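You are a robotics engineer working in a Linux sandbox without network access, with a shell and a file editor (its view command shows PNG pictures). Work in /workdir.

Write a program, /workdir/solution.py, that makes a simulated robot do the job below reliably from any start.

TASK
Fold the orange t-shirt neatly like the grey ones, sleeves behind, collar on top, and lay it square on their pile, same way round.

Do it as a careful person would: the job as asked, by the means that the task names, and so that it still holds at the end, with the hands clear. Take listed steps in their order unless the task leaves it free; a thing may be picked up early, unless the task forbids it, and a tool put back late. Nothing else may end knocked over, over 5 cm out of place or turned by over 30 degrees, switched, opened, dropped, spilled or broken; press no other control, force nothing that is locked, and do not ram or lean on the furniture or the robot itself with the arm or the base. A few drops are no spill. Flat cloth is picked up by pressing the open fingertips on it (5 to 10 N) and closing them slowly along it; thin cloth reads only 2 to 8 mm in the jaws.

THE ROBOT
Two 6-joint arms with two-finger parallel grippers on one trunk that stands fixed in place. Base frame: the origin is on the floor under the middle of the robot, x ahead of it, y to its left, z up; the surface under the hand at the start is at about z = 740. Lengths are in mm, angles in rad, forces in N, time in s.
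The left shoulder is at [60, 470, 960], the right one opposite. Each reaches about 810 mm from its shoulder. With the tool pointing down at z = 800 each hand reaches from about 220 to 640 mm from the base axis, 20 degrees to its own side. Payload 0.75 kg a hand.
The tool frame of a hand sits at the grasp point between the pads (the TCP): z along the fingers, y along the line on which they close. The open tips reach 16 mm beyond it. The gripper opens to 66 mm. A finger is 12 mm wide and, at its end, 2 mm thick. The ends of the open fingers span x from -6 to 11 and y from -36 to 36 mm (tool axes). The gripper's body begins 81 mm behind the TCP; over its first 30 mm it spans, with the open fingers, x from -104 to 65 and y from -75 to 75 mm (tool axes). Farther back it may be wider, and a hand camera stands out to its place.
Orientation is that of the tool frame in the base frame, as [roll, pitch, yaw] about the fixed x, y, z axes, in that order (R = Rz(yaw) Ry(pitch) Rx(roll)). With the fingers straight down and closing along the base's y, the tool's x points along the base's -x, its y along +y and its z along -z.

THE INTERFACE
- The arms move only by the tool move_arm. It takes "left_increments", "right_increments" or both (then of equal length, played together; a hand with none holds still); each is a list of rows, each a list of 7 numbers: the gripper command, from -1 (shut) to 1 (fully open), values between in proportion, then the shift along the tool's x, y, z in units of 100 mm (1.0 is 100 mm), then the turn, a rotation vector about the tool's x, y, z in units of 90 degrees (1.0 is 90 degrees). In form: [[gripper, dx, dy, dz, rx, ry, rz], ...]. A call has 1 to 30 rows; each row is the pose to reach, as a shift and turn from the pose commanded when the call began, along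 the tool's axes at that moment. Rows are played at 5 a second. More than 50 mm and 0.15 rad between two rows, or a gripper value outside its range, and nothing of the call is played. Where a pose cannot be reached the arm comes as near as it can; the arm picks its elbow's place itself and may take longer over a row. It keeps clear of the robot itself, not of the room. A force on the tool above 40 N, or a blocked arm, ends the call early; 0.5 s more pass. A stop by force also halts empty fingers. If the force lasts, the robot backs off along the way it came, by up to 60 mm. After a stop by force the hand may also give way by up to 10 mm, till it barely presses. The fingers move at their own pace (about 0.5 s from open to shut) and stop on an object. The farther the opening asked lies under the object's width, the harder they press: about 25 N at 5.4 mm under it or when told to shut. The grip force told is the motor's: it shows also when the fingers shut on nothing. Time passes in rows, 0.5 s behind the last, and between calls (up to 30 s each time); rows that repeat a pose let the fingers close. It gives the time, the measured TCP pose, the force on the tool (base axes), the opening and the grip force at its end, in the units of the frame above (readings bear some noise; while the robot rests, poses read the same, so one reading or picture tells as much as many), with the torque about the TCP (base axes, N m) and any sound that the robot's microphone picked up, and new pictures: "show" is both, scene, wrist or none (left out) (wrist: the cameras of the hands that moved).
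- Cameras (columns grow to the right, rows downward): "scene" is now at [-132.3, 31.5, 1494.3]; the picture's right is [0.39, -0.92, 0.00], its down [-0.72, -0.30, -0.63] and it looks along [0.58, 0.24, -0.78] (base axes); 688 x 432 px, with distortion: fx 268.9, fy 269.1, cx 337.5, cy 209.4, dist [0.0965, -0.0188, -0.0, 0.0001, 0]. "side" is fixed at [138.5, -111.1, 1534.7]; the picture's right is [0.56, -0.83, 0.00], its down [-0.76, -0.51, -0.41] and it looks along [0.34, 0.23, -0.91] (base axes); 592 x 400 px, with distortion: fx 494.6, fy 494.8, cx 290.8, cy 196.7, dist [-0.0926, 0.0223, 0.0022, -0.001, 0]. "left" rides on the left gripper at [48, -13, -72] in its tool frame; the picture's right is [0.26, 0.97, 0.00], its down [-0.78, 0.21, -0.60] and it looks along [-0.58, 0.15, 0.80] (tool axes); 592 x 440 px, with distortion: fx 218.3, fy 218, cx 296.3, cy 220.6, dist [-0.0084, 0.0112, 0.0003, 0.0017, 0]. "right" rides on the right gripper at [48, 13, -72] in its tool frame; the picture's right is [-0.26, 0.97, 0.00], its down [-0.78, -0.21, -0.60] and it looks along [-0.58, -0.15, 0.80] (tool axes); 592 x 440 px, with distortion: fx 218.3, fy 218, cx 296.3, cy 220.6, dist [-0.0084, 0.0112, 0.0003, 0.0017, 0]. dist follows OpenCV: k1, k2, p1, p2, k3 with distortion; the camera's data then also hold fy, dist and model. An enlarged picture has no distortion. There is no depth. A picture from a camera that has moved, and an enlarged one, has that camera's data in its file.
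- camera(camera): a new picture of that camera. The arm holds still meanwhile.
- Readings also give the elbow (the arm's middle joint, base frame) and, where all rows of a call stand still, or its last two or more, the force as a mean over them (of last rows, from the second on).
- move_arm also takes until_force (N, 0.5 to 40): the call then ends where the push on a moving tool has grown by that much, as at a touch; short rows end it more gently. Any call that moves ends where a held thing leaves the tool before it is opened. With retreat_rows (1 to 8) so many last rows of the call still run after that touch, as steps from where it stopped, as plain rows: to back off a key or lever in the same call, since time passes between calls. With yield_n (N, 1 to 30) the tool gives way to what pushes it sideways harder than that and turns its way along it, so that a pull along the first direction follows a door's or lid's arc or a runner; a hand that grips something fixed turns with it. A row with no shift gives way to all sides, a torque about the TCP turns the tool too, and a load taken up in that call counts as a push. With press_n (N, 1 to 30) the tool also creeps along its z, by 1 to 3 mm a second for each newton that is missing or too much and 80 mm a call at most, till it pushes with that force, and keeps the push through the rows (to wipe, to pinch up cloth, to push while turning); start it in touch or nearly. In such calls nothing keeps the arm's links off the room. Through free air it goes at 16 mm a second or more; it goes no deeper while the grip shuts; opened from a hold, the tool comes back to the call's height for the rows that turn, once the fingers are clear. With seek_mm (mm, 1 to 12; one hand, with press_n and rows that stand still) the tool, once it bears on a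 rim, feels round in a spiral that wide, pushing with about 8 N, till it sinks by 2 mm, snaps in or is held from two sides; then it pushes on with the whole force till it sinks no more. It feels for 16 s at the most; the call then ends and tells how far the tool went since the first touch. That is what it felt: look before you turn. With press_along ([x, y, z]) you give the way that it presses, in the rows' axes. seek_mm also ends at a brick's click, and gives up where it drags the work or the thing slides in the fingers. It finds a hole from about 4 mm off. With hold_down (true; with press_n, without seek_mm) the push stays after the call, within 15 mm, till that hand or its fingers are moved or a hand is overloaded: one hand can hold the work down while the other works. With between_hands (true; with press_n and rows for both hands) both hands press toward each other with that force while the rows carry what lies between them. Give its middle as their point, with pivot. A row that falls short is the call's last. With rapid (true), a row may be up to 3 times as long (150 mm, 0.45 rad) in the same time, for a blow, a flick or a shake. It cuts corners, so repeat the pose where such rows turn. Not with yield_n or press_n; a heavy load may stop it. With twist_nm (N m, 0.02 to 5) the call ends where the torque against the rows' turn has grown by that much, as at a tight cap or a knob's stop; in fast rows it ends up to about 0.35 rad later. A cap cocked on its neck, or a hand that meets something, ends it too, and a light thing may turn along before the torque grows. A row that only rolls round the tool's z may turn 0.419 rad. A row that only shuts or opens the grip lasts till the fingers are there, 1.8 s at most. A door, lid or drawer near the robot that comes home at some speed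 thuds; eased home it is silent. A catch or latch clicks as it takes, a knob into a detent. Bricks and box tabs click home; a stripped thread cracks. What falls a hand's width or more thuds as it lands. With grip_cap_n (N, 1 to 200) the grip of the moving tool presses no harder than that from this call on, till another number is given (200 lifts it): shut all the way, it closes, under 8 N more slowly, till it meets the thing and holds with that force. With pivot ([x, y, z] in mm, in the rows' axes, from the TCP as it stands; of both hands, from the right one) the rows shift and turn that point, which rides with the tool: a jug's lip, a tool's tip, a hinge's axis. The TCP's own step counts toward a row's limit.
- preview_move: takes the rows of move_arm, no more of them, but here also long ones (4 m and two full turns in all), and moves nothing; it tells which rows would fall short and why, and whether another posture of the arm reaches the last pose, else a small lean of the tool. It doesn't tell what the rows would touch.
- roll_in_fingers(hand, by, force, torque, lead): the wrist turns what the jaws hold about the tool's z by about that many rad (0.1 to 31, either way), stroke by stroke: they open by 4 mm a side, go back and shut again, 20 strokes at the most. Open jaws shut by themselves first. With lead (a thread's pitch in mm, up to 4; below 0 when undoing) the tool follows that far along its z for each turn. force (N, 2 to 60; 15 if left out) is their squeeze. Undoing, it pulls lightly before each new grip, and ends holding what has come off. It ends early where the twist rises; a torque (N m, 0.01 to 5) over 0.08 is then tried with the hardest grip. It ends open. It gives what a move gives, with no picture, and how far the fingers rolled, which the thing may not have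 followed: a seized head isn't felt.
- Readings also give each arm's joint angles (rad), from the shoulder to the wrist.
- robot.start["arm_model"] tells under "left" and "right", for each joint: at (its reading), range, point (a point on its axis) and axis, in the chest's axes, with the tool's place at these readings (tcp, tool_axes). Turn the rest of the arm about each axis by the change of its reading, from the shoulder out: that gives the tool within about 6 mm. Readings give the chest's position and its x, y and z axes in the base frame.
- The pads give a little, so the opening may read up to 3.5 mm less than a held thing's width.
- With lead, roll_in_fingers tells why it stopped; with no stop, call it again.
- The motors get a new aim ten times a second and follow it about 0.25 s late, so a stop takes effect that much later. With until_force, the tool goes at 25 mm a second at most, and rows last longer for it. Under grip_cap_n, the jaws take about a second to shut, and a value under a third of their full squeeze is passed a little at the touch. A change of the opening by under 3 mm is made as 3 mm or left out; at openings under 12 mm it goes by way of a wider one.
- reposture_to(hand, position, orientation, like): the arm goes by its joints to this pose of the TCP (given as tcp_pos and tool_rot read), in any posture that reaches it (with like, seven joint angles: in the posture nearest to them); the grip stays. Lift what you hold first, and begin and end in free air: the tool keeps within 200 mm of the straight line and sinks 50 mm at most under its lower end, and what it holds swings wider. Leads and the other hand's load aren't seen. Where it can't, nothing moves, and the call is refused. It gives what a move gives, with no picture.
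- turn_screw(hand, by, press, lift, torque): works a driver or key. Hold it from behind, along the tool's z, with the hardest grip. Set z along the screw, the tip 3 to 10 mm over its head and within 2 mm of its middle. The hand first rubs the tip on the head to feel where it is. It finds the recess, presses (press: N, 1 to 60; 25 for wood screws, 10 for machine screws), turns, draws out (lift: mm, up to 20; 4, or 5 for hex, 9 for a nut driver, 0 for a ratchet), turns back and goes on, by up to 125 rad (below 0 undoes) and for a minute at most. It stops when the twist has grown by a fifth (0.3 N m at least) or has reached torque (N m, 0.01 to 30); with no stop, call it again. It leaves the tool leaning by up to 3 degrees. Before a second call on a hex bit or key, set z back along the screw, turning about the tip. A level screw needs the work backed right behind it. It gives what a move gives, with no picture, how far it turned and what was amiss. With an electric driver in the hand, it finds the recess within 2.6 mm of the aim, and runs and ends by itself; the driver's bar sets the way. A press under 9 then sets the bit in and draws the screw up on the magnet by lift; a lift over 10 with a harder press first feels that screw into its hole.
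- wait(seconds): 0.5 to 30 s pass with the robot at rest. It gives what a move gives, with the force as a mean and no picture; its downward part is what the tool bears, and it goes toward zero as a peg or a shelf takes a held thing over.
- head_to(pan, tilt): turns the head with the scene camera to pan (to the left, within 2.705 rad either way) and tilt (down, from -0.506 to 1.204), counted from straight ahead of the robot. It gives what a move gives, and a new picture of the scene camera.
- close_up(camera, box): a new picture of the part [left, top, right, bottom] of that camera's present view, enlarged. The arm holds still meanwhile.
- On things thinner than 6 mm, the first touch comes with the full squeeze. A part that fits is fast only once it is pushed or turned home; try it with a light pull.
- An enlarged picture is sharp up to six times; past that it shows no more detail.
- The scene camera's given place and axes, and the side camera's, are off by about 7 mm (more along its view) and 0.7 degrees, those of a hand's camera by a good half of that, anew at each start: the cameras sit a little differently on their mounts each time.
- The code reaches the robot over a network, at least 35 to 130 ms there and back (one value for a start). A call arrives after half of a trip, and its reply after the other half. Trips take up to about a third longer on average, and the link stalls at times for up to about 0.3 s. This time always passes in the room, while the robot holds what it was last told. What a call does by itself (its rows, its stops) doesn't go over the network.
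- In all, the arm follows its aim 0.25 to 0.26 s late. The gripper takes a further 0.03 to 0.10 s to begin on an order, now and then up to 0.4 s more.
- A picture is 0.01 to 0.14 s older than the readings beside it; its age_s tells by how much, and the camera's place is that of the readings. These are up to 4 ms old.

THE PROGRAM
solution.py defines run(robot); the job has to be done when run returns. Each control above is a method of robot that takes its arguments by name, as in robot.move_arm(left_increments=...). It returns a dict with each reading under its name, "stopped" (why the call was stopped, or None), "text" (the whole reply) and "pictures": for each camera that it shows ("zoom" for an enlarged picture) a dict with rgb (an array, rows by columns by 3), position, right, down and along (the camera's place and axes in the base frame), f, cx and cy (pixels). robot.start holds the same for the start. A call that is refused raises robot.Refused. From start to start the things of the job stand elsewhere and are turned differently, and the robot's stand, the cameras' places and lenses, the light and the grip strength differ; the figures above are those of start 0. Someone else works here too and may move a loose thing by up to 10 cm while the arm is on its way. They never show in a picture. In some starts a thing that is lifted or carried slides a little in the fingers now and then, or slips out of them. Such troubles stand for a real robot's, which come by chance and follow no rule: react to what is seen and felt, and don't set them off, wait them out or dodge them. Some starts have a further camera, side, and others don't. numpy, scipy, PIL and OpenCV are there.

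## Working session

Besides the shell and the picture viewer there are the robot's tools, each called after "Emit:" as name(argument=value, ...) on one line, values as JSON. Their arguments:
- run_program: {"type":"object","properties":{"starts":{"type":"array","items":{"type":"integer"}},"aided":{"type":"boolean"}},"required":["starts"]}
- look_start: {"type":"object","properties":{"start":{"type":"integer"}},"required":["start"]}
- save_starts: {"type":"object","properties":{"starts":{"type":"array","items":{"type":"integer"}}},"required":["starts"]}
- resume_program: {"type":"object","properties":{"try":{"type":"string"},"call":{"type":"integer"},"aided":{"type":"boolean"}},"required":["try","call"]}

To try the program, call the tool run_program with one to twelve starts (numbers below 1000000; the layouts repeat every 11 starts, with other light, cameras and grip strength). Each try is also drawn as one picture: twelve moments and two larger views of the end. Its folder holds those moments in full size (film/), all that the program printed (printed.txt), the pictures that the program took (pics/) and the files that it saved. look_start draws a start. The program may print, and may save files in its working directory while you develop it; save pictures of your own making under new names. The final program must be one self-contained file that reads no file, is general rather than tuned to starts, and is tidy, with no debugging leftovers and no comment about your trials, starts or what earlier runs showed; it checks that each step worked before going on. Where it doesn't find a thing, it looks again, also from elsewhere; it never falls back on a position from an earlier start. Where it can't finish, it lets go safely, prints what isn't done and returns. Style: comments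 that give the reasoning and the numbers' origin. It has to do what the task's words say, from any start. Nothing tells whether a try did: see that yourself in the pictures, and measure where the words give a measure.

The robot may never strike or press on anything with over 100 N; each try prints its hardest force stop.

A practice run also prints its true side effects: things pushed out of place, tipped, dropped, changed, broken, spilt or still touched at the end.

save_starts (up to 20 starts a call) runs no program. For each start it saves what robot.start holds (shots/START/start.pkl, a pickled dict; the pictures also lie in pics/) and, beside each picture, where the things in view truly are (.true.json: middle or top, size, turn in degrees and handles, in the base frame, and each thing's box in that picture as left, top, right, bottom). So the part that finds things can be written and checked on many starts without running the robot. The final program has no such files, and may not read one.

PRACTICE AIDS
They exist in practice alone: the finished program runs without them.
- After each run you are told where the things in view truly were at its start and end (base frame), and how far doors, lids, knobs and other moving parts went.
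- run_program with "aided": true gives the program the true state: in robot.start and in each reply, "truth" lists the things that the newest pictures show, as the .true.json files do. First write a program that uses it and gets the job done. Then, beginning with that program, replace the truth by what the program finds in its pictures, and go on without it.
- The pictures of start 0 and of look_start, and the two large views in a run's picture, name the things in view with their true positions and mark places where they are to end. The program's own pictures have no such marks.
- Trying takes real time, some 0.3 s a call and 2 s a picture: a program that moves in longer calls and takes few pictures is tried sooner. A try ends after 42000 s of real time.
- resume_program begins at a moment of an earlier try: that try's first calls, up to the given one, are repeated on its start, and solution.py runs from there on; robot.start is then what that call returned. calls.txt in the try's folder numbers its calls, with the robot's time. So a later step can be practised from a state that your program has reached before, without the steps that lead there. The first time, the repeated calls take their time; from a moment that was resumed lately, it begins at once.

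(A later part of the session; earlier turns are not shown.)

```bash
cd /workdir; sed -n 420,1000p v4.py
```

```text
            raise Interrupted('something was moved while the hands were on their way')
        offsets = {hand: np.zeros(3) for hand in spots}
        level = {}
        for hand, spot in spots.items():
            if radius:
                offsets[hand] = eyes.offset(hand, spot.point, 2 + thick / 3, offsets[hand], radius)
            lag = arms.at(hand) - arms.measured(hand)[0]
            level[hand] = arms.at(hand) + 0.6 * lag + offsets[hand] * exact - up(4)
        arms.move({hand: [Way(point)] for hand, point in level.items()}, tag='level')
        arms.press({hand: point - up(18 + 0.7 * thick) for hand, point in level.items()}, force)
        if not radius:
            return offsets

        def miss(hand):
            tips = arms.measured(hand)[0]
            offsets[hand] = eyes.offset(hand, spots[hand].point, tips[2] - TABLE - drop[hand] + 3, offsets[hand], radius)
            note('   miss', hand, flat(spots[hand].point + offsets[hand] - tips))  #DBG
            return flat(spots[hand].point + offsets[hand] - tips)

        misses = {hand: miss(hand) for hand in spots}
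        again = {hand: arms.at(hand) + m for hand, m in misses.items() if exact and np.linalg.norm(m) > 7}
        if again:
            arms.move({hand: [Way(arms.at(hand) + up(45 + thick), rows=2), Way(), Way(point + up(45 + thick)), Way(point + up(20))]
                       for hand, point in again.items()}, tag='hop')
            arms.press(again, force)
            for hand in again:
                miss(hand)
        eyes.sightings += [eyes.aside + offset for offset in offsets.values()]
        return offsets

    def pinch(self, grips, thick=0, least=0.4):
        arms, held = self.arms, {}
        for attempt in range(3):
            todo = {hand: grip._replace(depth=grip.depth + 6 * attempt) for hand, grip in grips.items() if hand not in held}
            spots, span = {}, {}
            for hand, grip in todo.items():
                span[hand] = np.linalg.norm(flat(grip.turn.apply([0, 0.5, 0])))
                opening = min(66, (grip.depth + 14 + thick / 2) / (2 * span[hand]))
                depth = min(grip.depth, 2 * span[hand] * opening - 11)
                spots[hand] = Spot(grip.edge + grip.out * (opening * span[hand] - depth), grip.turn, opening)
            offsets = self.land(spots, V['fP'], thick, check=attempt == 0)
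            ways, found = {}, {}
            for hand, grip in todo.items():
                wide = spots[hand].opening
                inner = arms.measured(hand)[0] - grip.out * wide * span[hand] - offsets[hand]
                found[hand] = flat(inner) + up(TABLE), offsets[hand]
                shift = -grip.out * (wide * span[hand] + 3) - up(lowest(grip.turn, wide) - lowest(grip.turn, 0)) * V['sink']
                shut = arms.at(hand) + shift
                ways[hand] = [Way(shut - shift * 13 / wide, None, 13, 4), Way(shut, None, 0), Way(shut + up(3), rows=3),
                              Way(shut + up(34 + thick / 2), rows=3), Way()]
            arms.move(ways, tag='pinch')
            held.update({hand: found[hand] for hand in todo if arms.width(hand) > (least if attempt < 1 else 0.4)})
            empty = [hand for hand in todo if hand not in held]
            if not empty:
                return held
            note('MISSED', empty)  #DBG
            arms.move({hand: [Way(arms.at(hand) - up(14))] for hand in empty}, tag='back')
            arms.release({hand: grips[hand].out * 20 for hand in empty}, opening=30)
        raise Interrupted('the cloth does not come up in the fingers')

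    def find_shirt(self, first):
        outline = self.look()
        guess = Frame((outline[:, 0].max() - LENGTH, (outline[:, 1].min() + outline[:, 1].max()) / 2), 0)
        shirt, scale, fit = fit_pattern(outline, guess, with_scale=first)
        if first:
            eyes = self.eyes
            eyes.along = eyes.along + (np.array(eyes.pic['position']) - shirt(230 * scale, 0)) * (1 / scale - 1)
            shirt, _, fit = fit_pattern(eyes.find(eyes.raw, 3), shirt)
        note('shirt', shirt, scale, fit)  #DBG
        return shirt

    def slide(self, shirt, goal):
        arms = self.arms
        spots = {}
        for hand, side in SIDE.items():
            start, end = shirt(V['uS'], side * V['vS']), goal(V['uS'], side * V['vS'])
            spots[hand] = Spot(start, in_reach(hand, [end, start], pointing(bearing(hand, start)), limit=580), 50)
        offsets = self.land(spots, 6, radius=100, exact=False)
        common = np.mean(list(offsets.values()), 0)
        ways = {}
        for hand in SIDE:
            at = shirt.local(arms.measured(hand)[0] - offsets[hand])
            travel = goal(*at) - shirt(*at) - common
            travel *= 1 + 4 / max(4, np.linalg.norm(travel))
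            ways[hand] = [Way(arms.at(hand) + travel, spin(goal.heading - shirt.heading) * arms.aim[hand].turn)]
        arms.move(ways, step=12, tag='slide')
        arms.rise(SIDE)

    def corner(self, near, out):
        outline = self.eyes.outline
        close = outline[np.linalg.norm(outline - near[:2], axis=1) < 45]
        if not len(close):
            return near
        return near + out * (np.max((close - near[:2]) @ out[:2]) + 2)

    def fold_side(self, shirt, goal, side):
        arms = self.arms
        cuff, hem = ('left', 'right')[::side]
        corners = {hem: (0, side * 166.5), cuff: (342, side * 257)}
        yaw = {hem: side * 50, cuff: -side * 19}
        grips = {}
        for hand in SIDE:
            heading = shirt.heading + yaw[hand]
            out = unit(heading + side * 90)
            edge = self.corner(shirt(*corners[hand]), out)
            note('   corner', hand, edge - shirt(*corners[hand]))  #DBG
            turn = tilted(pointing(heading), V['tP'], heading - side * 90)
            grips[hand] = Grip(edge, out, in_reach(hand, [edge, edge - 45 * out], turn, heading, 582), V['dA'] if hand == hem else V['dB'])
        held = self.pinch(grips)
        drag, arc = {}, {}
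        for hand, (point, offset) in held.items():
            u, v = shirt.local(point)
            is_hem = hand == hem
            v_end = 2 * V['E'] + 6 - side * v - (6 if is_hem else 0)
            z_end, sweep = (V['zA'], V['swA']) if is_hem else (V['zB'], V['swB'])
            toward = side * 80 if is_hem else None
            start = goal(u, v, 18) + offset
            first = in_reach(hand, start, pointing(yaw[hand]), toward)
            last = in_reach(hand, goal(u, side * (v_end - sweep), z_end) + offset,
                            pointing(yaw[hand], V['tA'] * is_hem, side * 80), toward)
            drag[hand], arc[hand] = [Way(start, first)], []
            radius = (side * v - v_end) / 2
            for k in range(1, 13):
                angle = np.pi * k / 12
                point = goal(u, v - side * radius * (1 - np.cos(angle)), 18 + (z_end - 18) * k / 12 + 0.8 * radius * np.sin(angle))
                arc[hand].append(Way(point + offset, blend(first, last, k / 10)))
        arms.move(drag, step=18, tag='drag')
        arms.move(arc, step=35, tag='arc')
        arms.release({hem: unit(-side * 90) * V['swA'], cuff: unit(-side * 90) * V['swB']})

    def turn_strip(self, strip, goal):
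        arms = self.arms
        arm = {'right': V['aC'], 'left': -V['aH']}
        angle = goal.heading - strip.frame.heading

        def pose(hand, share, spread=0):
            late = np.clip(2.5 * share - 1.5, 0, 1)
            middle = strip.frame.origin + (goal.origin - strip.frame.origin) * [share, late, 0]
            point = Frame(middle, strip.frame.heading + angle * share)(arm[hand] + np.sign(arm[hand]) * spread, 0)
            heading = bearing(hand, middle)
            turn = pointing(bearing(hand, strip.frame.origin) + angle * (share - 0.5), 15, heading)
            return point, in_reach(hand, point - up(8), turn, limit=586)

        self.land({hand: Spot(*pose(hand, 0), 0) for hand in SIDE}, V['fR'], thick=12, radius=0)
        for first in range(0, 24, 4):
            ways = {}
            for hand in SIDE:
                point, turn = pose(hand, first / 24, V['spR'] * min(1, first / 4))
                keep = arms.at(hand) - point - up(lowest(turn, 0))
                poses = [pose(hand, k / 24, V['spR'] * min(1, k / 4)) for k in range(first + 1, first + 5)]
                ways[hand] = [Way(p + keep + up(lowest(t, 0)), t) for p, t in poses] + [Way(rows=2)]
            arms.move(ways, step=22, tag='turn')
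            if first < 20:
                arms.trim(SIDE, V['fR'], rounds=2)
        arms.rise(SIDE)

    def fold_over(self, strip, goal):
        arms = self.arms
        grips = {}
        for hand, side in SIDE.items():
            edge = strip.frame(14 - strip.length / 2, side * max(60, strip.width / 2 - V['inS']))
            yaw = strip.frame.heading - side * 90
            turn = tilted(pointing(yaw, 22, yaw), V['tS'], strip.frame.heading)
            grips[hand] = Grip(edge, -strip.frame.u, in_reach(hand, edge, turn, yaw, 582), V['dS'])
        held = self.pinch(grips, thick=8)
        grasp = np.mean([strip.frame.local(point)[0] for point, _ in held.values()]) + strip.length / 2
        free = LENGTH - grasp
        hem, end = V['hem'], PILE_LENGTH - grasp + V['ovF']
        back = goal.local([V['xb'], goal.origin[1]])[0]
        height = lift_for(hem - back, free)
        note('   grasp', grasp, 'back', back, 'height', height, [strip.frame.local(point) + [strip.length / 2, 0] for point, _ in held.values()])  #DBG
        lift, lay = {}, {}
        for hand, (point, offset) in held.items():
            side = SIDE[hand]
            u0, v0 = goal.local(point)
            v, lead = v0 + side * V['spS'], u0 - np.mean([goal.local(p)[0] for p, _ in held.values()])
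            yaw = goal.heading - side * 90
            level = pointing(yaw, 22, yaw)
            lift[hand] = [Way(goal(u0 - 10, v0, 60) + offset), Way(goal((u0 + back) / 2, (v0 + v) / 2, 0.6 * height) + offset, level),
                          Way(goal(back, v, height - lead) + offset), Way(rows=2)]
            top = free - hem + 5
            lay[hand] = [Way(goal(-15, v, top - lead) + offset)]
            for share in np.linspace(0.2, 1, 5):
                z = V['zF'] + (top - V['zF']) * (1 - share) + V['bulge'] * np.sin(np.pi * share)
                lay[hand].append(Way(goal(-15 + (end - lead + 15) * share, v + V['skew'] * share, z) + offset,
                                     tilted(level, V['tF'] * share, goal.heading + 180)))
        arms.move(lift, step=25, tag='lift')
        arms.move(lay, step=25, tag='lay')
        self.debug('laid')  #DBG
        arms.release({hand: goal.u * V['swF'] for hand in SIDE}, opening=V['opF'])

    def carry_onto(self, packet, pile):
        arms, frame = self.arms, packet.frame
        turn = pointing(frame.heading, V['tX'], frame.heading - 90)
        point, offset = self.pinch({'left': Grip(frame(V['uX'], packet.width / 2), frame.v, turn, V['dX'])}, thick=18)['left']
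        u, v = frame.local(point)
        note('   pinched at', u, packet.width / 2 - v)  #DBG

        def way(across, height, tilt):
            return Way(pile(u, across, PILE_HEIGHT + height) + offset, pointing(pile.heading, tilt, pile.heading - 90))

        rim, high, low = -PILE_WIDTH / 2 + V['rX'], V['hX'], V['zX']
        arms.move({'left': [Way(point + offset + 20 * pile.v + up(60)), way(rim - 70, high, V['tC']), way(rim, high, V['tC'])]}, step=18, tag='X1')
        self.debug('hang', ['side'])  #DBG
        arms.move({'left': [way(rim + (v - rim) * np.sin(a), low + (high - low) * np.cos(a) ** V['pX'], V['tC'] + (V['tE'] - V['tC']) * np.sin(a))
                            for a in np.radians([18, 36, 54, 72, 89.9])]}, step=15, tag='X2')
        for _ in range(2):
            at = pile.local(self.eyes.find(self.eyes.picture(), PILE_HEIGHT + 10))
            trailing = np.median(at[(abs(at[:, 0]) < 80) & (at[:, 1] < -30), 1])
            rest = min(50, -trailing - packet.width / 2 - V['lagX'])
            note('rest', rest, 'u', np.percentile(at[:, 0], [1.5, 98.5]))  #DBG
            if not rest > 5:
                break
            arms.move({'left': [Way(arms.at('left') + pile.v * (rest + 2), rows=2), Way()]}, step=10, tag='X3')
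        arms.release({'left': pile.v * V['swX']}, opening=V['opX'])


def lift_for(reach, free, friction=0.5):
    for height in range(100, 340, 2):
        lying = 100.
        for _ in range(20):
            sag = friction * lying
            lying = max(10., (lying + free - np.sqrt(height ** 2 + 2 * sag * height)) / 2)
        if sag * np.arccosh(1 + height / sag) + lying <= reach:
            break
    return height


DEF = dict(E=95, dA=37, dB=36, zA=18, zB=22, swA=12, swB=22, tA=30, tP=0, fP=8, sink=1, uS=362, vS=128,
           aC=130, aH=130, fR=10, spR=3,
           inS=22, tS=8, dS=40, hem=204, ovF=6, xb=250, spS=2, zF=28, bulge=0, tF=25, swF=25, opF=26, skew=0,
           gap=95, tX=15, uX=0, dX=45, rX=20, hX=100, pX=1, zX=18, tC=15, tE=25, lagX=4, swX=18, opX=32)
VARS = {250.3: dict(), 270.7: dict(hX=150, tC=0, rX=10, tS=0), 271.1: dict(hX=125, tX=25, tE=35, swX=25, bulge=-10),
        299.3: dict(hX=80, tC=25, tX=25, uX=8, tS=14), 280.8: dict(hX=150, tC=25, tX=35, tE=45, swX=30, rX=30, gap=135, tF=40, swF=30),
        355.9: dict(tX=8, tC=0, tE=10, uX=8, zF=20), 322.7: dict(hX=125, tC=0, uX=8, pX=1.5),
        271.5: dict(tX=35, tC=35, tE=45, swX=30, gap=135, spS=6), 285.0: dict(hX=140, tX=20, dX=52, pX=1.5, tF=10),
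        348.4: dict(hX=80, tE=15, dX=52, zX=28, dS=46), 267.3: dict(hX=125, tX=42, tC=30, tE=50, swX=35, gap=160, inS=30),
        280.4: dict(hX=115, tX=20, tC=30, tE=35, uX=-8, zX=28, opF=40)}


def run(robot):
    V.update(DEF); V.update(VARS.get(robot.start['pictures']['scene']['f'], {})); note(VARS.get(robot.start['pictures']['scene']['f']))
    job = Job(robot)
    shirt = job.find_shirt(True)
    goal = Frame((280, 0), 0)
    job.slide(shirt, goal)
    shirt = goal
    for side in (1, -1):
        shirt, _, fit = fit_pattern(job.look(), shirt, side=min(side, 0)); note('shirt', shirt, fit)
        goal = Frame((280, side * 45), 0)
        job.fold_side(shirt, goal, side)
        shirt = goal
    strip = fit_box(job.look(6), 0); pile = fit_pile(job.eyes.pic); note('strip', strip, 'pile', pile)
    goal = Frame((492, min(130, pile.origin[1] - PILE_WIDTH - V['gap'])), pile.heading - 180); note('turn goal', goal)
    job.turn_strip(strip, goal)
    strip = fit_box(job.look(6), 0); pile = fit_pile(job.eyes.pic); note('strip', strip, 'pile', pile)
    goal = Frame(strip.frame(-pile.local(strip.frame.origin)[0] - PILE_LENGTH / 2 - 8, 0), strip.frame.heading); note('fold goal', goal)
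    job.fold_over(strip, goal)
    packet = fit_box(job.look(12), 0); job.pile = pile = fit_pile(job.eyes.pic); note('packet', packet, 'pile', pile, pile.local(packet.frame.origin))
    job.carry_onto(packet, pile)
    packet = fit_box(job.look(PILE_HEIGHT + 12), 0); note('placed', packet, pile.local(packet.frame.origin), packet.frame.heading - pile.heading)
    job.debug('end', ['side'])
```

View /workdir/start0/pics/000_scene.png

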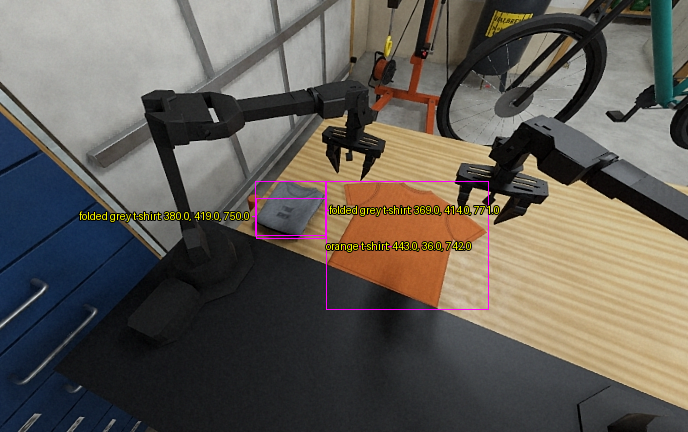

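```bash
cd /workdir; ls runs | tail -30; cat runs/011_start112/log.txt | cut -c1-200 | head -150
```

```text
008_start4
008_start43
008_start54
008_start65
008_start76
008_start9
009_start0
009_start1
009_start10
009_start2
009_start21
009_start32
009_start4
009_start43
009_start54
009_start65
009_start76
009_start9
011_start110
011_start111
011_start112
011_start113
011_start114
011_start115
011_start116
011_start117
011_start118
011_start119
011_start120
011_start121
{'hX': 125, 'tX': 25, 'tE': 35, 'swX': 25, 'bulge': -10}
park     t=4.1 l p=[325.5 538.2 995.9] e=[-4.5 -1.8 -4.1] tilt=1 F=[-4.8 -1.3 -2.4] w=66.1 ff=0.0
park     t=4.1 r p=[ 333.3 -439.3  998.2] e=[ 3.3  0.7 -1.8] tilt=1 F=[5.3 0.7 2.1] w=66.1 ff=0.1
aside [0. 0. 0.]
ZOOM
TRUTH orange t-sh {'centre': [445.0, -40.0, 742.0], 'corners': [[205.0, 114.0, 742.0], [223.0, -219.0, 742.0], [574.0, -285.0, 743.0], [546.0, 219.0, 743.0]], 'top_z': 748.0, 'neck': [648.0, -28.0, 74
TRUTH folded grey {'centre': [362.0, 358.0, 771.0], 'yaw': -88.0}
TRUTH folded grey {'centre': [373.0, 363.0, 750.0], 'yaw': -90.0}
shirt F(212,-58,3.4) 0.9916066148006004 0.900373599003736
above    t=8.4 l p=[564.1  89.1 764.8] e=[-1.8 -1.4  1.9] tilt=27 F=[-3.4  3.2  1.9] w=49.0 ff=0.0
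above    t=8.4 r p=[ 578.6 -165.7  763.4] e=[-2.3 -0.6  0.5] tilt=27 F=[-6.2 -2.5  2.2] w=51.6 ff=0.1
ZOOM
TRUTH orange t-sh {'centre': [445.0, -40.0, 742.0], 'corners': [[205.0, 114.0, 742.0], [223.0, -219.0, 742.0], [574.0, -285.0, 743.0], [546.0, 219.0, 743.0]], 'top_z': 748.0, 'neck': [648.0, -28.0, 74
TRUTH folded grey {'centre': [362.0, 358.0, 771.0], 'yaw': -88.0}
TRUTH folded grey {'centre': [373.0, 363.0, 750.0], 'yaw': -90.0}
   changed 0
   offset left [-11.  27.   0.] 0.993 25417
   offset right [13. 14.  0.] 0.995 26385
level    t=9.7 l p=[564.2  89.1 759.9] e=[-2.8 -2.2  2.2] tilt=27 F=[-3.5  2.9  1.1] w=49.0 ff=0.1
level    t=9.7 r p=[ 580.4 -164.1  759.3] e=[-1.9  0.6  0.7] tilt=27 F=[-6.8 -3.9  1.9] w=51.6 ff=0.0
press    t=11.3 l p=[564.5  89.2 743.2] e=[-2.5 -2.1  3.5] tilt=27 F=[-7.3  5.1  4.5] w=49.0 ff=0.1
press    t=11.3 r p=[ 582.6 -162.9  747.2] e=[0.3 1.8 6.7] tilt=27 F=[-5.7 -3.4  5.4] w=48.7 ff=0.1
   offset left [-13.  27.   0.] 0.991 19810
   miss left [-11.6  28.3   0. ]
   offset right [12. 21.  0.] 0.993 24056
   miss right [10.3 18.8  0. ]
slide    t=13.5 l p=[641.4 100.6 742.9] e=[-4.5 -4.2  3.2] tilt=27 F=[-13.4   7.1   3.2] w=49.0 ff=0.0
slide    t=13.5 r p=[ 647.5 -144.5  747.1] e=[0.8 5.7 6.6] tilt=27 F=[-10.2  -5.1   5.4] w=48.4 ff=0.0
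rise     t=14.9 l p=[610.2 124.9 826.3] e=[ -1.7  -1.2 -13.4] tilt=26 F=[12.5 -6.5 -2.1] w=49.0 ff=0.2
rise     t=14.9 r p=[ 610.1 -166.5  826.3] e=[ -1.5   2.8 -14.2] tilt=26 F=[ 9.7  5.8 -1.7] w=48.4 ff=0.1
park     t=17.9 l p=[329.8 536.9 993.1] e=[-0.2 -3.1 -6.9] tilt=1 F=[ 2.4  1.  -0.8] w=65.0 ff=0.0
park     t=17.9 r p=[ 330.8 -436.6  998.2] e=[ 0.8  3.4 -1.8] tilt=1 F=[ 5.  -0.1  1.1] w=63.5 ff=0.1
aside [-0.5 24.   0. ]
ZOOM
TRUTH orange t-sh {'centre': [517.0, -22.0, 742.0], 'corners': [[283.0, 140.0, 742.0], [290.0, -193.0, 742.0], [635.0, -268.0, 741.0], [629.0, 229.0, 742.0]], 'top_z': 747.0, 'neck': [718.0, -19.0, 74
TRUTH folded grey {'centre': [362.0, 358.0, 771.0], 'yaw': -88.0}
TRUTH folded grey {'centre': [373.0, 363.0, 750.0], 'yaw': -90.0}
shirt F(282,-8,1.4) 0.9975186104218362
   corner left [-1.  -3.1  0. ]
   corner right [ 0.3 -0.2  0. ]
above    t=22.3 l p=[615.4 241.3 764.5] e=[ 2.1 -2.1  4.6] tilt=6 F=[ 2.3 -0.9  2.1] w=51.6 ff=0.0
above    t=22.3 r p=[288.5 150.6 766.2] e=[ 1.4 -0.4  3.6] tilt=25 F=[-2.  -3.   1.9] w=50.5 ff=0.1
ZOOM
TRUTH orange t-sh {'centre': [517.0, -22.0, 742.0], 'corners': [[283.0, 140.0, 742.0], [290.0, -193.0, 742.0], [635.0, -268.0, 741.0], [629.0, 229.0, 742.0]], 'top_z': 747.0, 'neck': [718.0, -19.0, 74
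TRUTH folded grey {'centre': [362.0, 358.0, 771.0], 'yaw': -88.0}
TRUTH folded grey {'centre': [373.0, 363.0, 750.0], 'yaw': -90.0}
   changed 67
   offset left [ 3. -7.  0.] 0.999 11303
   offset right [  1. -19.   0.] 1.0 12479
level    t=23.8 l p=[613.  236.  752.4] e=[-2.1 -1.6 -0.7] tilt=6 F=[-12.1   4.4   1.9] w=51.6 ff=0.1
level    t=23.8 r p=[286.  130.  744.7] e=[ -1.4  -2.2 -11.8] tilt=24 F=[ 3.7 12.3 -2. ] w=50.5 ff=0.0
press    t=25.4 l p=[614.3 235.7 740.9] e=[-0.8 -2.   5.8] tilt=6 F=[-6.7  3.1  7.2] w=51.6 ff=0.0
press    t=25.4 r p=[288.9 133.9 744.9] e=[1.6 1.7 6.4] tilt=26 F=[-0.7 -2.   4.2] w=50.5 ff=0.1
trim     t=26.6 r p=[289.3 134.4 744.7] e=[1.9 2.2 9. ] tilt=26 F=[-2.1 -4.2  6.7] w=50.5 ff=0.1
   offset left [ 3. -9.  0.] 0.997 9828
   miss left [ 2.1 -1.3  0. ]
   offset right [  5. -24.   0.] 0.988 10201
   miss right [ 2.9 -7.4  0. ]
hop      t=28.4 r p=[290.9 124.8 759. ] e=[0.7 0.  3.2] tilt=25 F=[1.4 2.4 1.4] w=50.5 ff=0.0
press    t=30.0 r p=[292.3 126.1 744.9] e=[2.1 1.3 9.2] tilt=26 F=[-2.9 -8.   8.2] w=50.5 ff=0.1
   offset right [  5. -19.   0.] 0.996 10570
   miss right [-0.1  5.9  0. ]
pinch    t=33.1 l p=[600.  213.6 749.2] e=[ -6.6   2.6 -19.9] tilt=4 F=[ 0.8 -0.7 -4.5] w=3.2 ff=4.9
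pinch    t=33.1 r p=[311.4 103.3 752.7] e=[ -1.1  -3.7 -17. ] tilt=24 F=[ 3.4 11.8 -4.4] w=4.3 ff=8.6
drag     t=34.9 l p=[608.5 253.8 759.6] e=[-1.8 -3.3  0.6] tilt=0 F=[-13.4   4.8   0.4] w=3.2 ff=3.8
drag     t=34.9 r p=[315.8 164.1 759.6] e=[2.2 1.5 0.6] tilt=26 F=[ -3.9 -10.4   2.4] w=4.3 ff=8.6
arc      t=38.0 l p=[610.7  10.9 762.5] e=[ 0.3  0.  -0.5] tilt=40 F=[-8.7  8.5  3.4] w=3.2 ff=3.8
arc      t=38.0 r p=[314.1  79.8 755.4] e=[ 0.5  0.4 -3.6] tilt=29 F=[1.1 5.  0.1] w=4.1 ff=8.1
release  t=50.4 r p=[308.4  33.9 899.5] e=[  0.9   0.9 -11.2] tilt=29 F=[ 2.9  5.1 -2.4] w=22.3 ff=0.0
release  t=50.4 l p=[577.2  17.  893.1] e=[  1.4  -2.2 -13.7] tilt=40 F=[ 8.9 -7.  -1.6] w=22.3 ff=0.1
park     t=53.6 l p=[331.  536.4 994.2] e=[ 1.  -3.6 -5.8] tilt=1 F=[ 1.2  0.9 -3.4] w=66.1 ff=0.1
park     t=53.6 r p=[ 326.3 -437.3  995.4] e=[-3.7  2.7 -4.6] tilt=1 F=[ 1.1 -0.4 -3.4] w=66.1 ff=0.1
aside [ 3.5 18.   0. ]
ZOOM
TRUTH orange t-sh {'centre': [509.0, -11.0, 744.0], 'corners': [[273.0, -139.0, 742.0], [617.0, -238.0, 742.0], [702.0, 111.0, 750.0], [281.0, 98.0, 748.0]], 'top_z': 778.0, 'neck': [710.0, 12.0, 742.
TRUTH folded grey {'centre': [362.0, 358.0, 771.0], 'yaw': -88.0}
TRUTH folded grey {'centre': [373.0, 363.0, 750.0], 'yaw': -90.0}
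shirt F(280,39,-2.1) 1.0
   corner left [0.3 0.3 0. ]
   corner right [ 1.  -3.1  0. ]
above    t=58.3 l p=[ 284.3 -119.2  763. ] e=[0.9 1.1 1.8] tilt=15 F=[-3.4  8.3  1.6] w=51.0 ff=0.0
above    t=58.3 r p=[ 612.9 -223.   767.1] e=[2.8 0.1 6.9] tilt=8 F=[ 1.5 -0.3  1.4] w=49.9 ff=0.0
ZOOM
TRUTH orange t-sh {'centre': [509.0, -11.0, 744.0], 'corners': [[273.0, -139.0, 742.0], [617.0, -238.0, 742.0], [702.0, 111.0, 750.0], [281.0, 98.0, 748.0]], 'top_z': 778.0, 'neck': [710.0, 12.0, 742.
   changed 30
   offset left [ 3. -1.  0.] 0.998 11637
   offset right [ -1. -14.   0.] 0.995 12303
level    t=59.7 l p=[ 284.6 -119.5  756.1] e=[-1.3  2.4 -0. ] tilt=15 F=[-2.9 11.6  1.8] w=51.0 ff=0.0
level    t=59.7 r p=[ 604.5 -235.3  743.7] e=[-3.   1.9 -8.3] tilt=7 F=[10.   5.  -0.5] w=50.2 ff=0.4
press    t=61.3 l p=[ 286.  -122.6  741.9] e=[ 0.2 -0.7  3.8] tilt=15 F=[-3.9 11.2  5.1] w=51.0 ff=0.0
press    t=61.3 r p=[ 609.1 -232.9  743.7] e=[1.6 4.3 9.7] tilt=8 F=[-7.6 -2.9  7.9] w=49.9 ff=0.1
trim     t=62.5 l p=[ 286.1 -123.3  741.7] e=[ 0.3 -1.3  5.7] tilt=15 F=[-3.   8.2  5. ] w=51.0 ff=0.0
trim     t=63.7 l p=[ 286.7 -124.2  741.7] e=[ 0.9 -2.3  7.8] tilt=15 F=[-3.8  9.7  7.6] w=51.0 ff=0.1
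   offset left [ 4. -4.  0.] 0.995 10325
   miss left [ 0.7 -0.1  0. ]
   offset right [  2. -13.   0.] 0.992 11332
   miss right [ 2.8 -3.3  0. ]
pinch    t=66.9 l p=[ 307.6 -101.7  752.5] e=[ -0.7   2.7 -15.5] tilt=14 F=[  3.9 -11.5  -3.8] w=2.6 ff=6.6
pinch    t=66.9 r p=[ 596.3 -214.   752.3] e=[ -3.   -3.6 -15.7] tilt=6 F=[12.2  5.3 -4. ] w=3.5 ff=7.9
drag     t=68.5 l p=[ 310.8 -189.8  758.7] e=[-1.2  1.6 -0.3] tilt=33 F=[-6.1 12.4  2.2] w=2.6 ff=6.5
drag     t=68.5 r p=[ 610.  -278.9  760.8] e=[-0.4  1.9  1.8] tilt=0 F=[-8.8 -3.4  2. ] w=3.5 ff=7.7
arc      t=71.5 l p=[312.5 -97.3 757.3] e=[ 0.5 -0.7 -1.7] tilt=30 F=[ 1.8 -4.  -1. ] w=2.6 ff=6.2
arc      t=71.5 r p=[610.1 -31.9 763.3] e=[-0.4 -0.7  0.3] tilt=35 F=[-8.5 -6.5  2.8] w=3.5 ff=8.2
release  t=83.9 l p=[305.4 -52.8 900.4] e=[ -0.5  -2.7 -10.2] tilt=29 F=[ 3.8 -8.4 -0.6] w=21.5 ff=0.1
release  t=83.9 r p=[579.6 -34.4 894. ] e=[  0.7   1.2 -16.7] tilt=35 F=[10.3  8.  -1.5] w=22.6 ff=0.0
park     t=87.3 l p=[326.4 535.2 996.1] e=[-3.6 -4.8 -3.9] tilt=1 F=[-4.1 -0.8 -3.4] w=66.1 ff=0.1
park     t=87.3 r p=[ 332.4 -438.   999.6] e=[ 2.4  2.  -0.4] tilt=1 F=[5.1 0.  0.8] w=66.1 ff=0.0
aside [ 5.  14.5  0. ]
ZOOM
TRUTH orange t-sh {'centre': [506.0, -50.0, 747.0], 'corners': [[273.0, 18.0, 748.0], [278.0, -142.0, 751.0], [705.0, -132.0, 743.0], [692.0, 48.0, 749.0]], 'top_z': 778.0, 'neck': [705.0, -50.0, 742.
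TRUTH folded grey {'centre': [362.0, 358.0, 771.0], 'yaw': -88.0}
TRUTH folded grey {'centre': [373.0, 363.0, 750.0], 'yaw': -90.0}
strip F(496,-41,2.0) 442x184 pile F(357,364,2.6)
turn goal F(492,80,-177.4)
above    t=93.0 l p=[366.4 -47.9 777.3] e=[ 0.3 -2.6  6.3] tilt=15 F=[ 0.  -0.4  2.7] w=0.0 ff=26.5
above    t=93.0 r p=[623.8 -36.2 772.7] e=[-2.1 -0.1  1.3] tilt=38 F=[-6.4 -5.3  2.4] w=0.0 ff=25.6
ZOOM
TRUTH orange t-sh {'centre': [506.0, -50.0, 747.0], 'corners': [[273.0, 18.0, 748.0], [278.0, -142.0, 751.0], [705.0, -132.0, 743.0], [692.0, 48.0, 749.0]], 'top_z': 778.0, 'neck': [705.0, -50.0, 742.
TRUTH folded grey {'centre': [362.0, 358.0, 771.0], 'yaw': -88.0}
TRUTH folded grey {'centre': [373.0, 363.0, 750.0], 'yaw': -90.0}
   changed 157
level    t=94.1 l p=[365.9 -47.5 769.1] e=[-0.1 -3.6  5.8] tilt=15 F=[ 1.2 -1.2  2.9] w=0.0 ff=25.8
level    t=94.1 r p=[624.5 -35.8 768.1] e=[-2.7  0.2  1.6] tilt=38 F=[-9.3 -6.4  2.2] w=0.0 ff=25.8
press    t=95.7 l p=[366.7 -47.  740.8] e=[ 0.8 -3.2  3.9] tilt=15 F=[ 0.3 -0.6  2.4] w=0.0 ff=26.2
press    t=95.7 r p=[628.2 -33.2 748.7] e=[0.9 2.8 8.5] tilt=38 F=[-9.3 -6.4  6.4] w=0.0 ff=25.8
trim     t=96.9 l p=[367.2 -47.7 739.9] e=[ 1.3 -3.9  8. ] tilt=16 F=[-1.6  2.8  5.7] w=0.0 ff=26.0
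trim     t=96.9 r p=[629.1 -32.8 748.6] e=[ 1.9  3.2 11. ] tilt=39 F=[-9.2 -6.4  8. ] w=0.0 ff=25.5
trim     t=98.1 l p=[367.8 -48.7 739.8] e=[ 1.8 -4.9 11. ] tilt=16 F=[-2.5  4.2  8.6] w=0.0 ff=25.7
trim     t=99.3 r p=[629.6 -32.5 748.5] e=[ 2.4  3.6 12.6] tilt=39 F=[-8.6 -6.7  8.6] w=0.0 ff=25.7
turn     t=101.9 l p=[373.4   8.1 740.7] e=[ -4.2 -14.9  10.8] tilt=17 F=[ 2.7 -8.1  8.1] w=0.0 ff=25.4
turn     t=101.9 r p=[612.7 -88.1 748.2] e=[-1.5 14.7 11.3] tilt=23 F=[1.2 3.  7.2] w=0.0 ff=25.8
trim     t=103.1 r p=[612.9 -88.1 748.3] e=[-1.3 14.7 13.4] tilt=23 F=[-1.8  0.7  7.4] w=0.0 ff=26.1
trim     t=104.3 r p=[612.9 -88.1 748.4] e=[-1.3 14.7 15.4] tilt=23 F=[-4.2 -0.1  7.7] w=0.0 ff=25.8
turn     t=106.5 l p=[418.   56.1 741.6] e=[ -5.6 -17.2  11. ] tilt=17 F=[-1.5 -3.7  9.4] w=0.0 ff=25.5
turn     t=106.5 r p=[ 574.  -144.2  747.8] e=[ 7.2  9.  14.3] tilt=17 F=[8.  5.1 8.9] w=0.0 ff=26.5
turn     t=108.3 l p=[484.5  82.3 741.8] e=[ -3.9 -11.4  10.8] tilt=16 F=[-7.2  4.1  9.1] w=0.0 ff=25.9
turn     t=108.3 r p=[ 515.4 -172.8  748.1] e=[14.8  0.7 14.3] tilt=17 F=[ 7.7  2.7 10.3] w=0.0 ff=26.4
turn     t=110.3 l p=[549.6  84.8 741.6] e=[ -5.2 -14.1  10.9] tilt=16 F=[-9.3  4.6  8.6] w=0.0 ff=25.7
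turn     t=110.3 r p=[ 452.3 -142.1  747.5] e=[19.2 -3.7 14. ] tilt=17 F=[ 4.8 -0.9 12.2] w=0.0 ff=26.1
turn     t=112.9 l p=[600.7  92.7 740.6] e=[ -4.  -10.1  10.7] tilt=20 F=[-10.    5.4   8.9] w=0.0 ff=25.7
turn     t=112.9 r p=[398.  -44.3 746.4] e=[16.2 -2.7 13.9] tilt=17 F=[-1.6 -6.5 11.7] w=0.0 ff=25.6
turn     t=115.5 l p=[629.8  83.  739.8] e=[ 5.1 -4.7 10.3] tilt=29 F=[ 5.8 -3.6  7.4] w=0.0 ff=25.8
turn     t=115.5 r p=[375.7  72.9 745.6] e=[15.3 -1.4 13.8] tilt=16 F=[-3.7 -9.4 10.2] w=0.0 ff=25.5
rise     t=117.1 l p=[588.5 109.4 815.7] e=[ -3.1  -0.7 -13.9] tilt=27 F=[11.3 -6.8 -3. ] w=0.0 ff=25.6
rise     t=117.1 r p=[342.3  35.3 817.9] e=[  1.2  -3.9 -14. ] tilt=14 F=[ 5.3  9.5 -2.8] w=0.0 ff=26.2
park     t=121.3 l p=[325.2 539.6 992. ] e=[-4.8 -0.4 -8. ] tilt=2 F=[ 0.2 -0.2 -4.1] w=66.1 ff=0.1
park     t=121.3 r p=[ 328.3 -439.5  993.7] e=[-1.7  0.5 -6.3] tilt=1 F=[ 1.2  1.1 -2.4] w=65.8 ff=0.0
aside [ 5.  14.5  0. ]
ZOOM
TRUTH orange t-sh {'centre': [487.0, 89.0, 747.0], 'corners': [[290.0, 169.0, 750.0], [307.0, -17.0, 749.0], [721.0, 47.0, 746.0], [707.0, 184.0, 749.0]], 'top_z': 774.0, 'neck': [289.0, 81.0, 742.0]}
```

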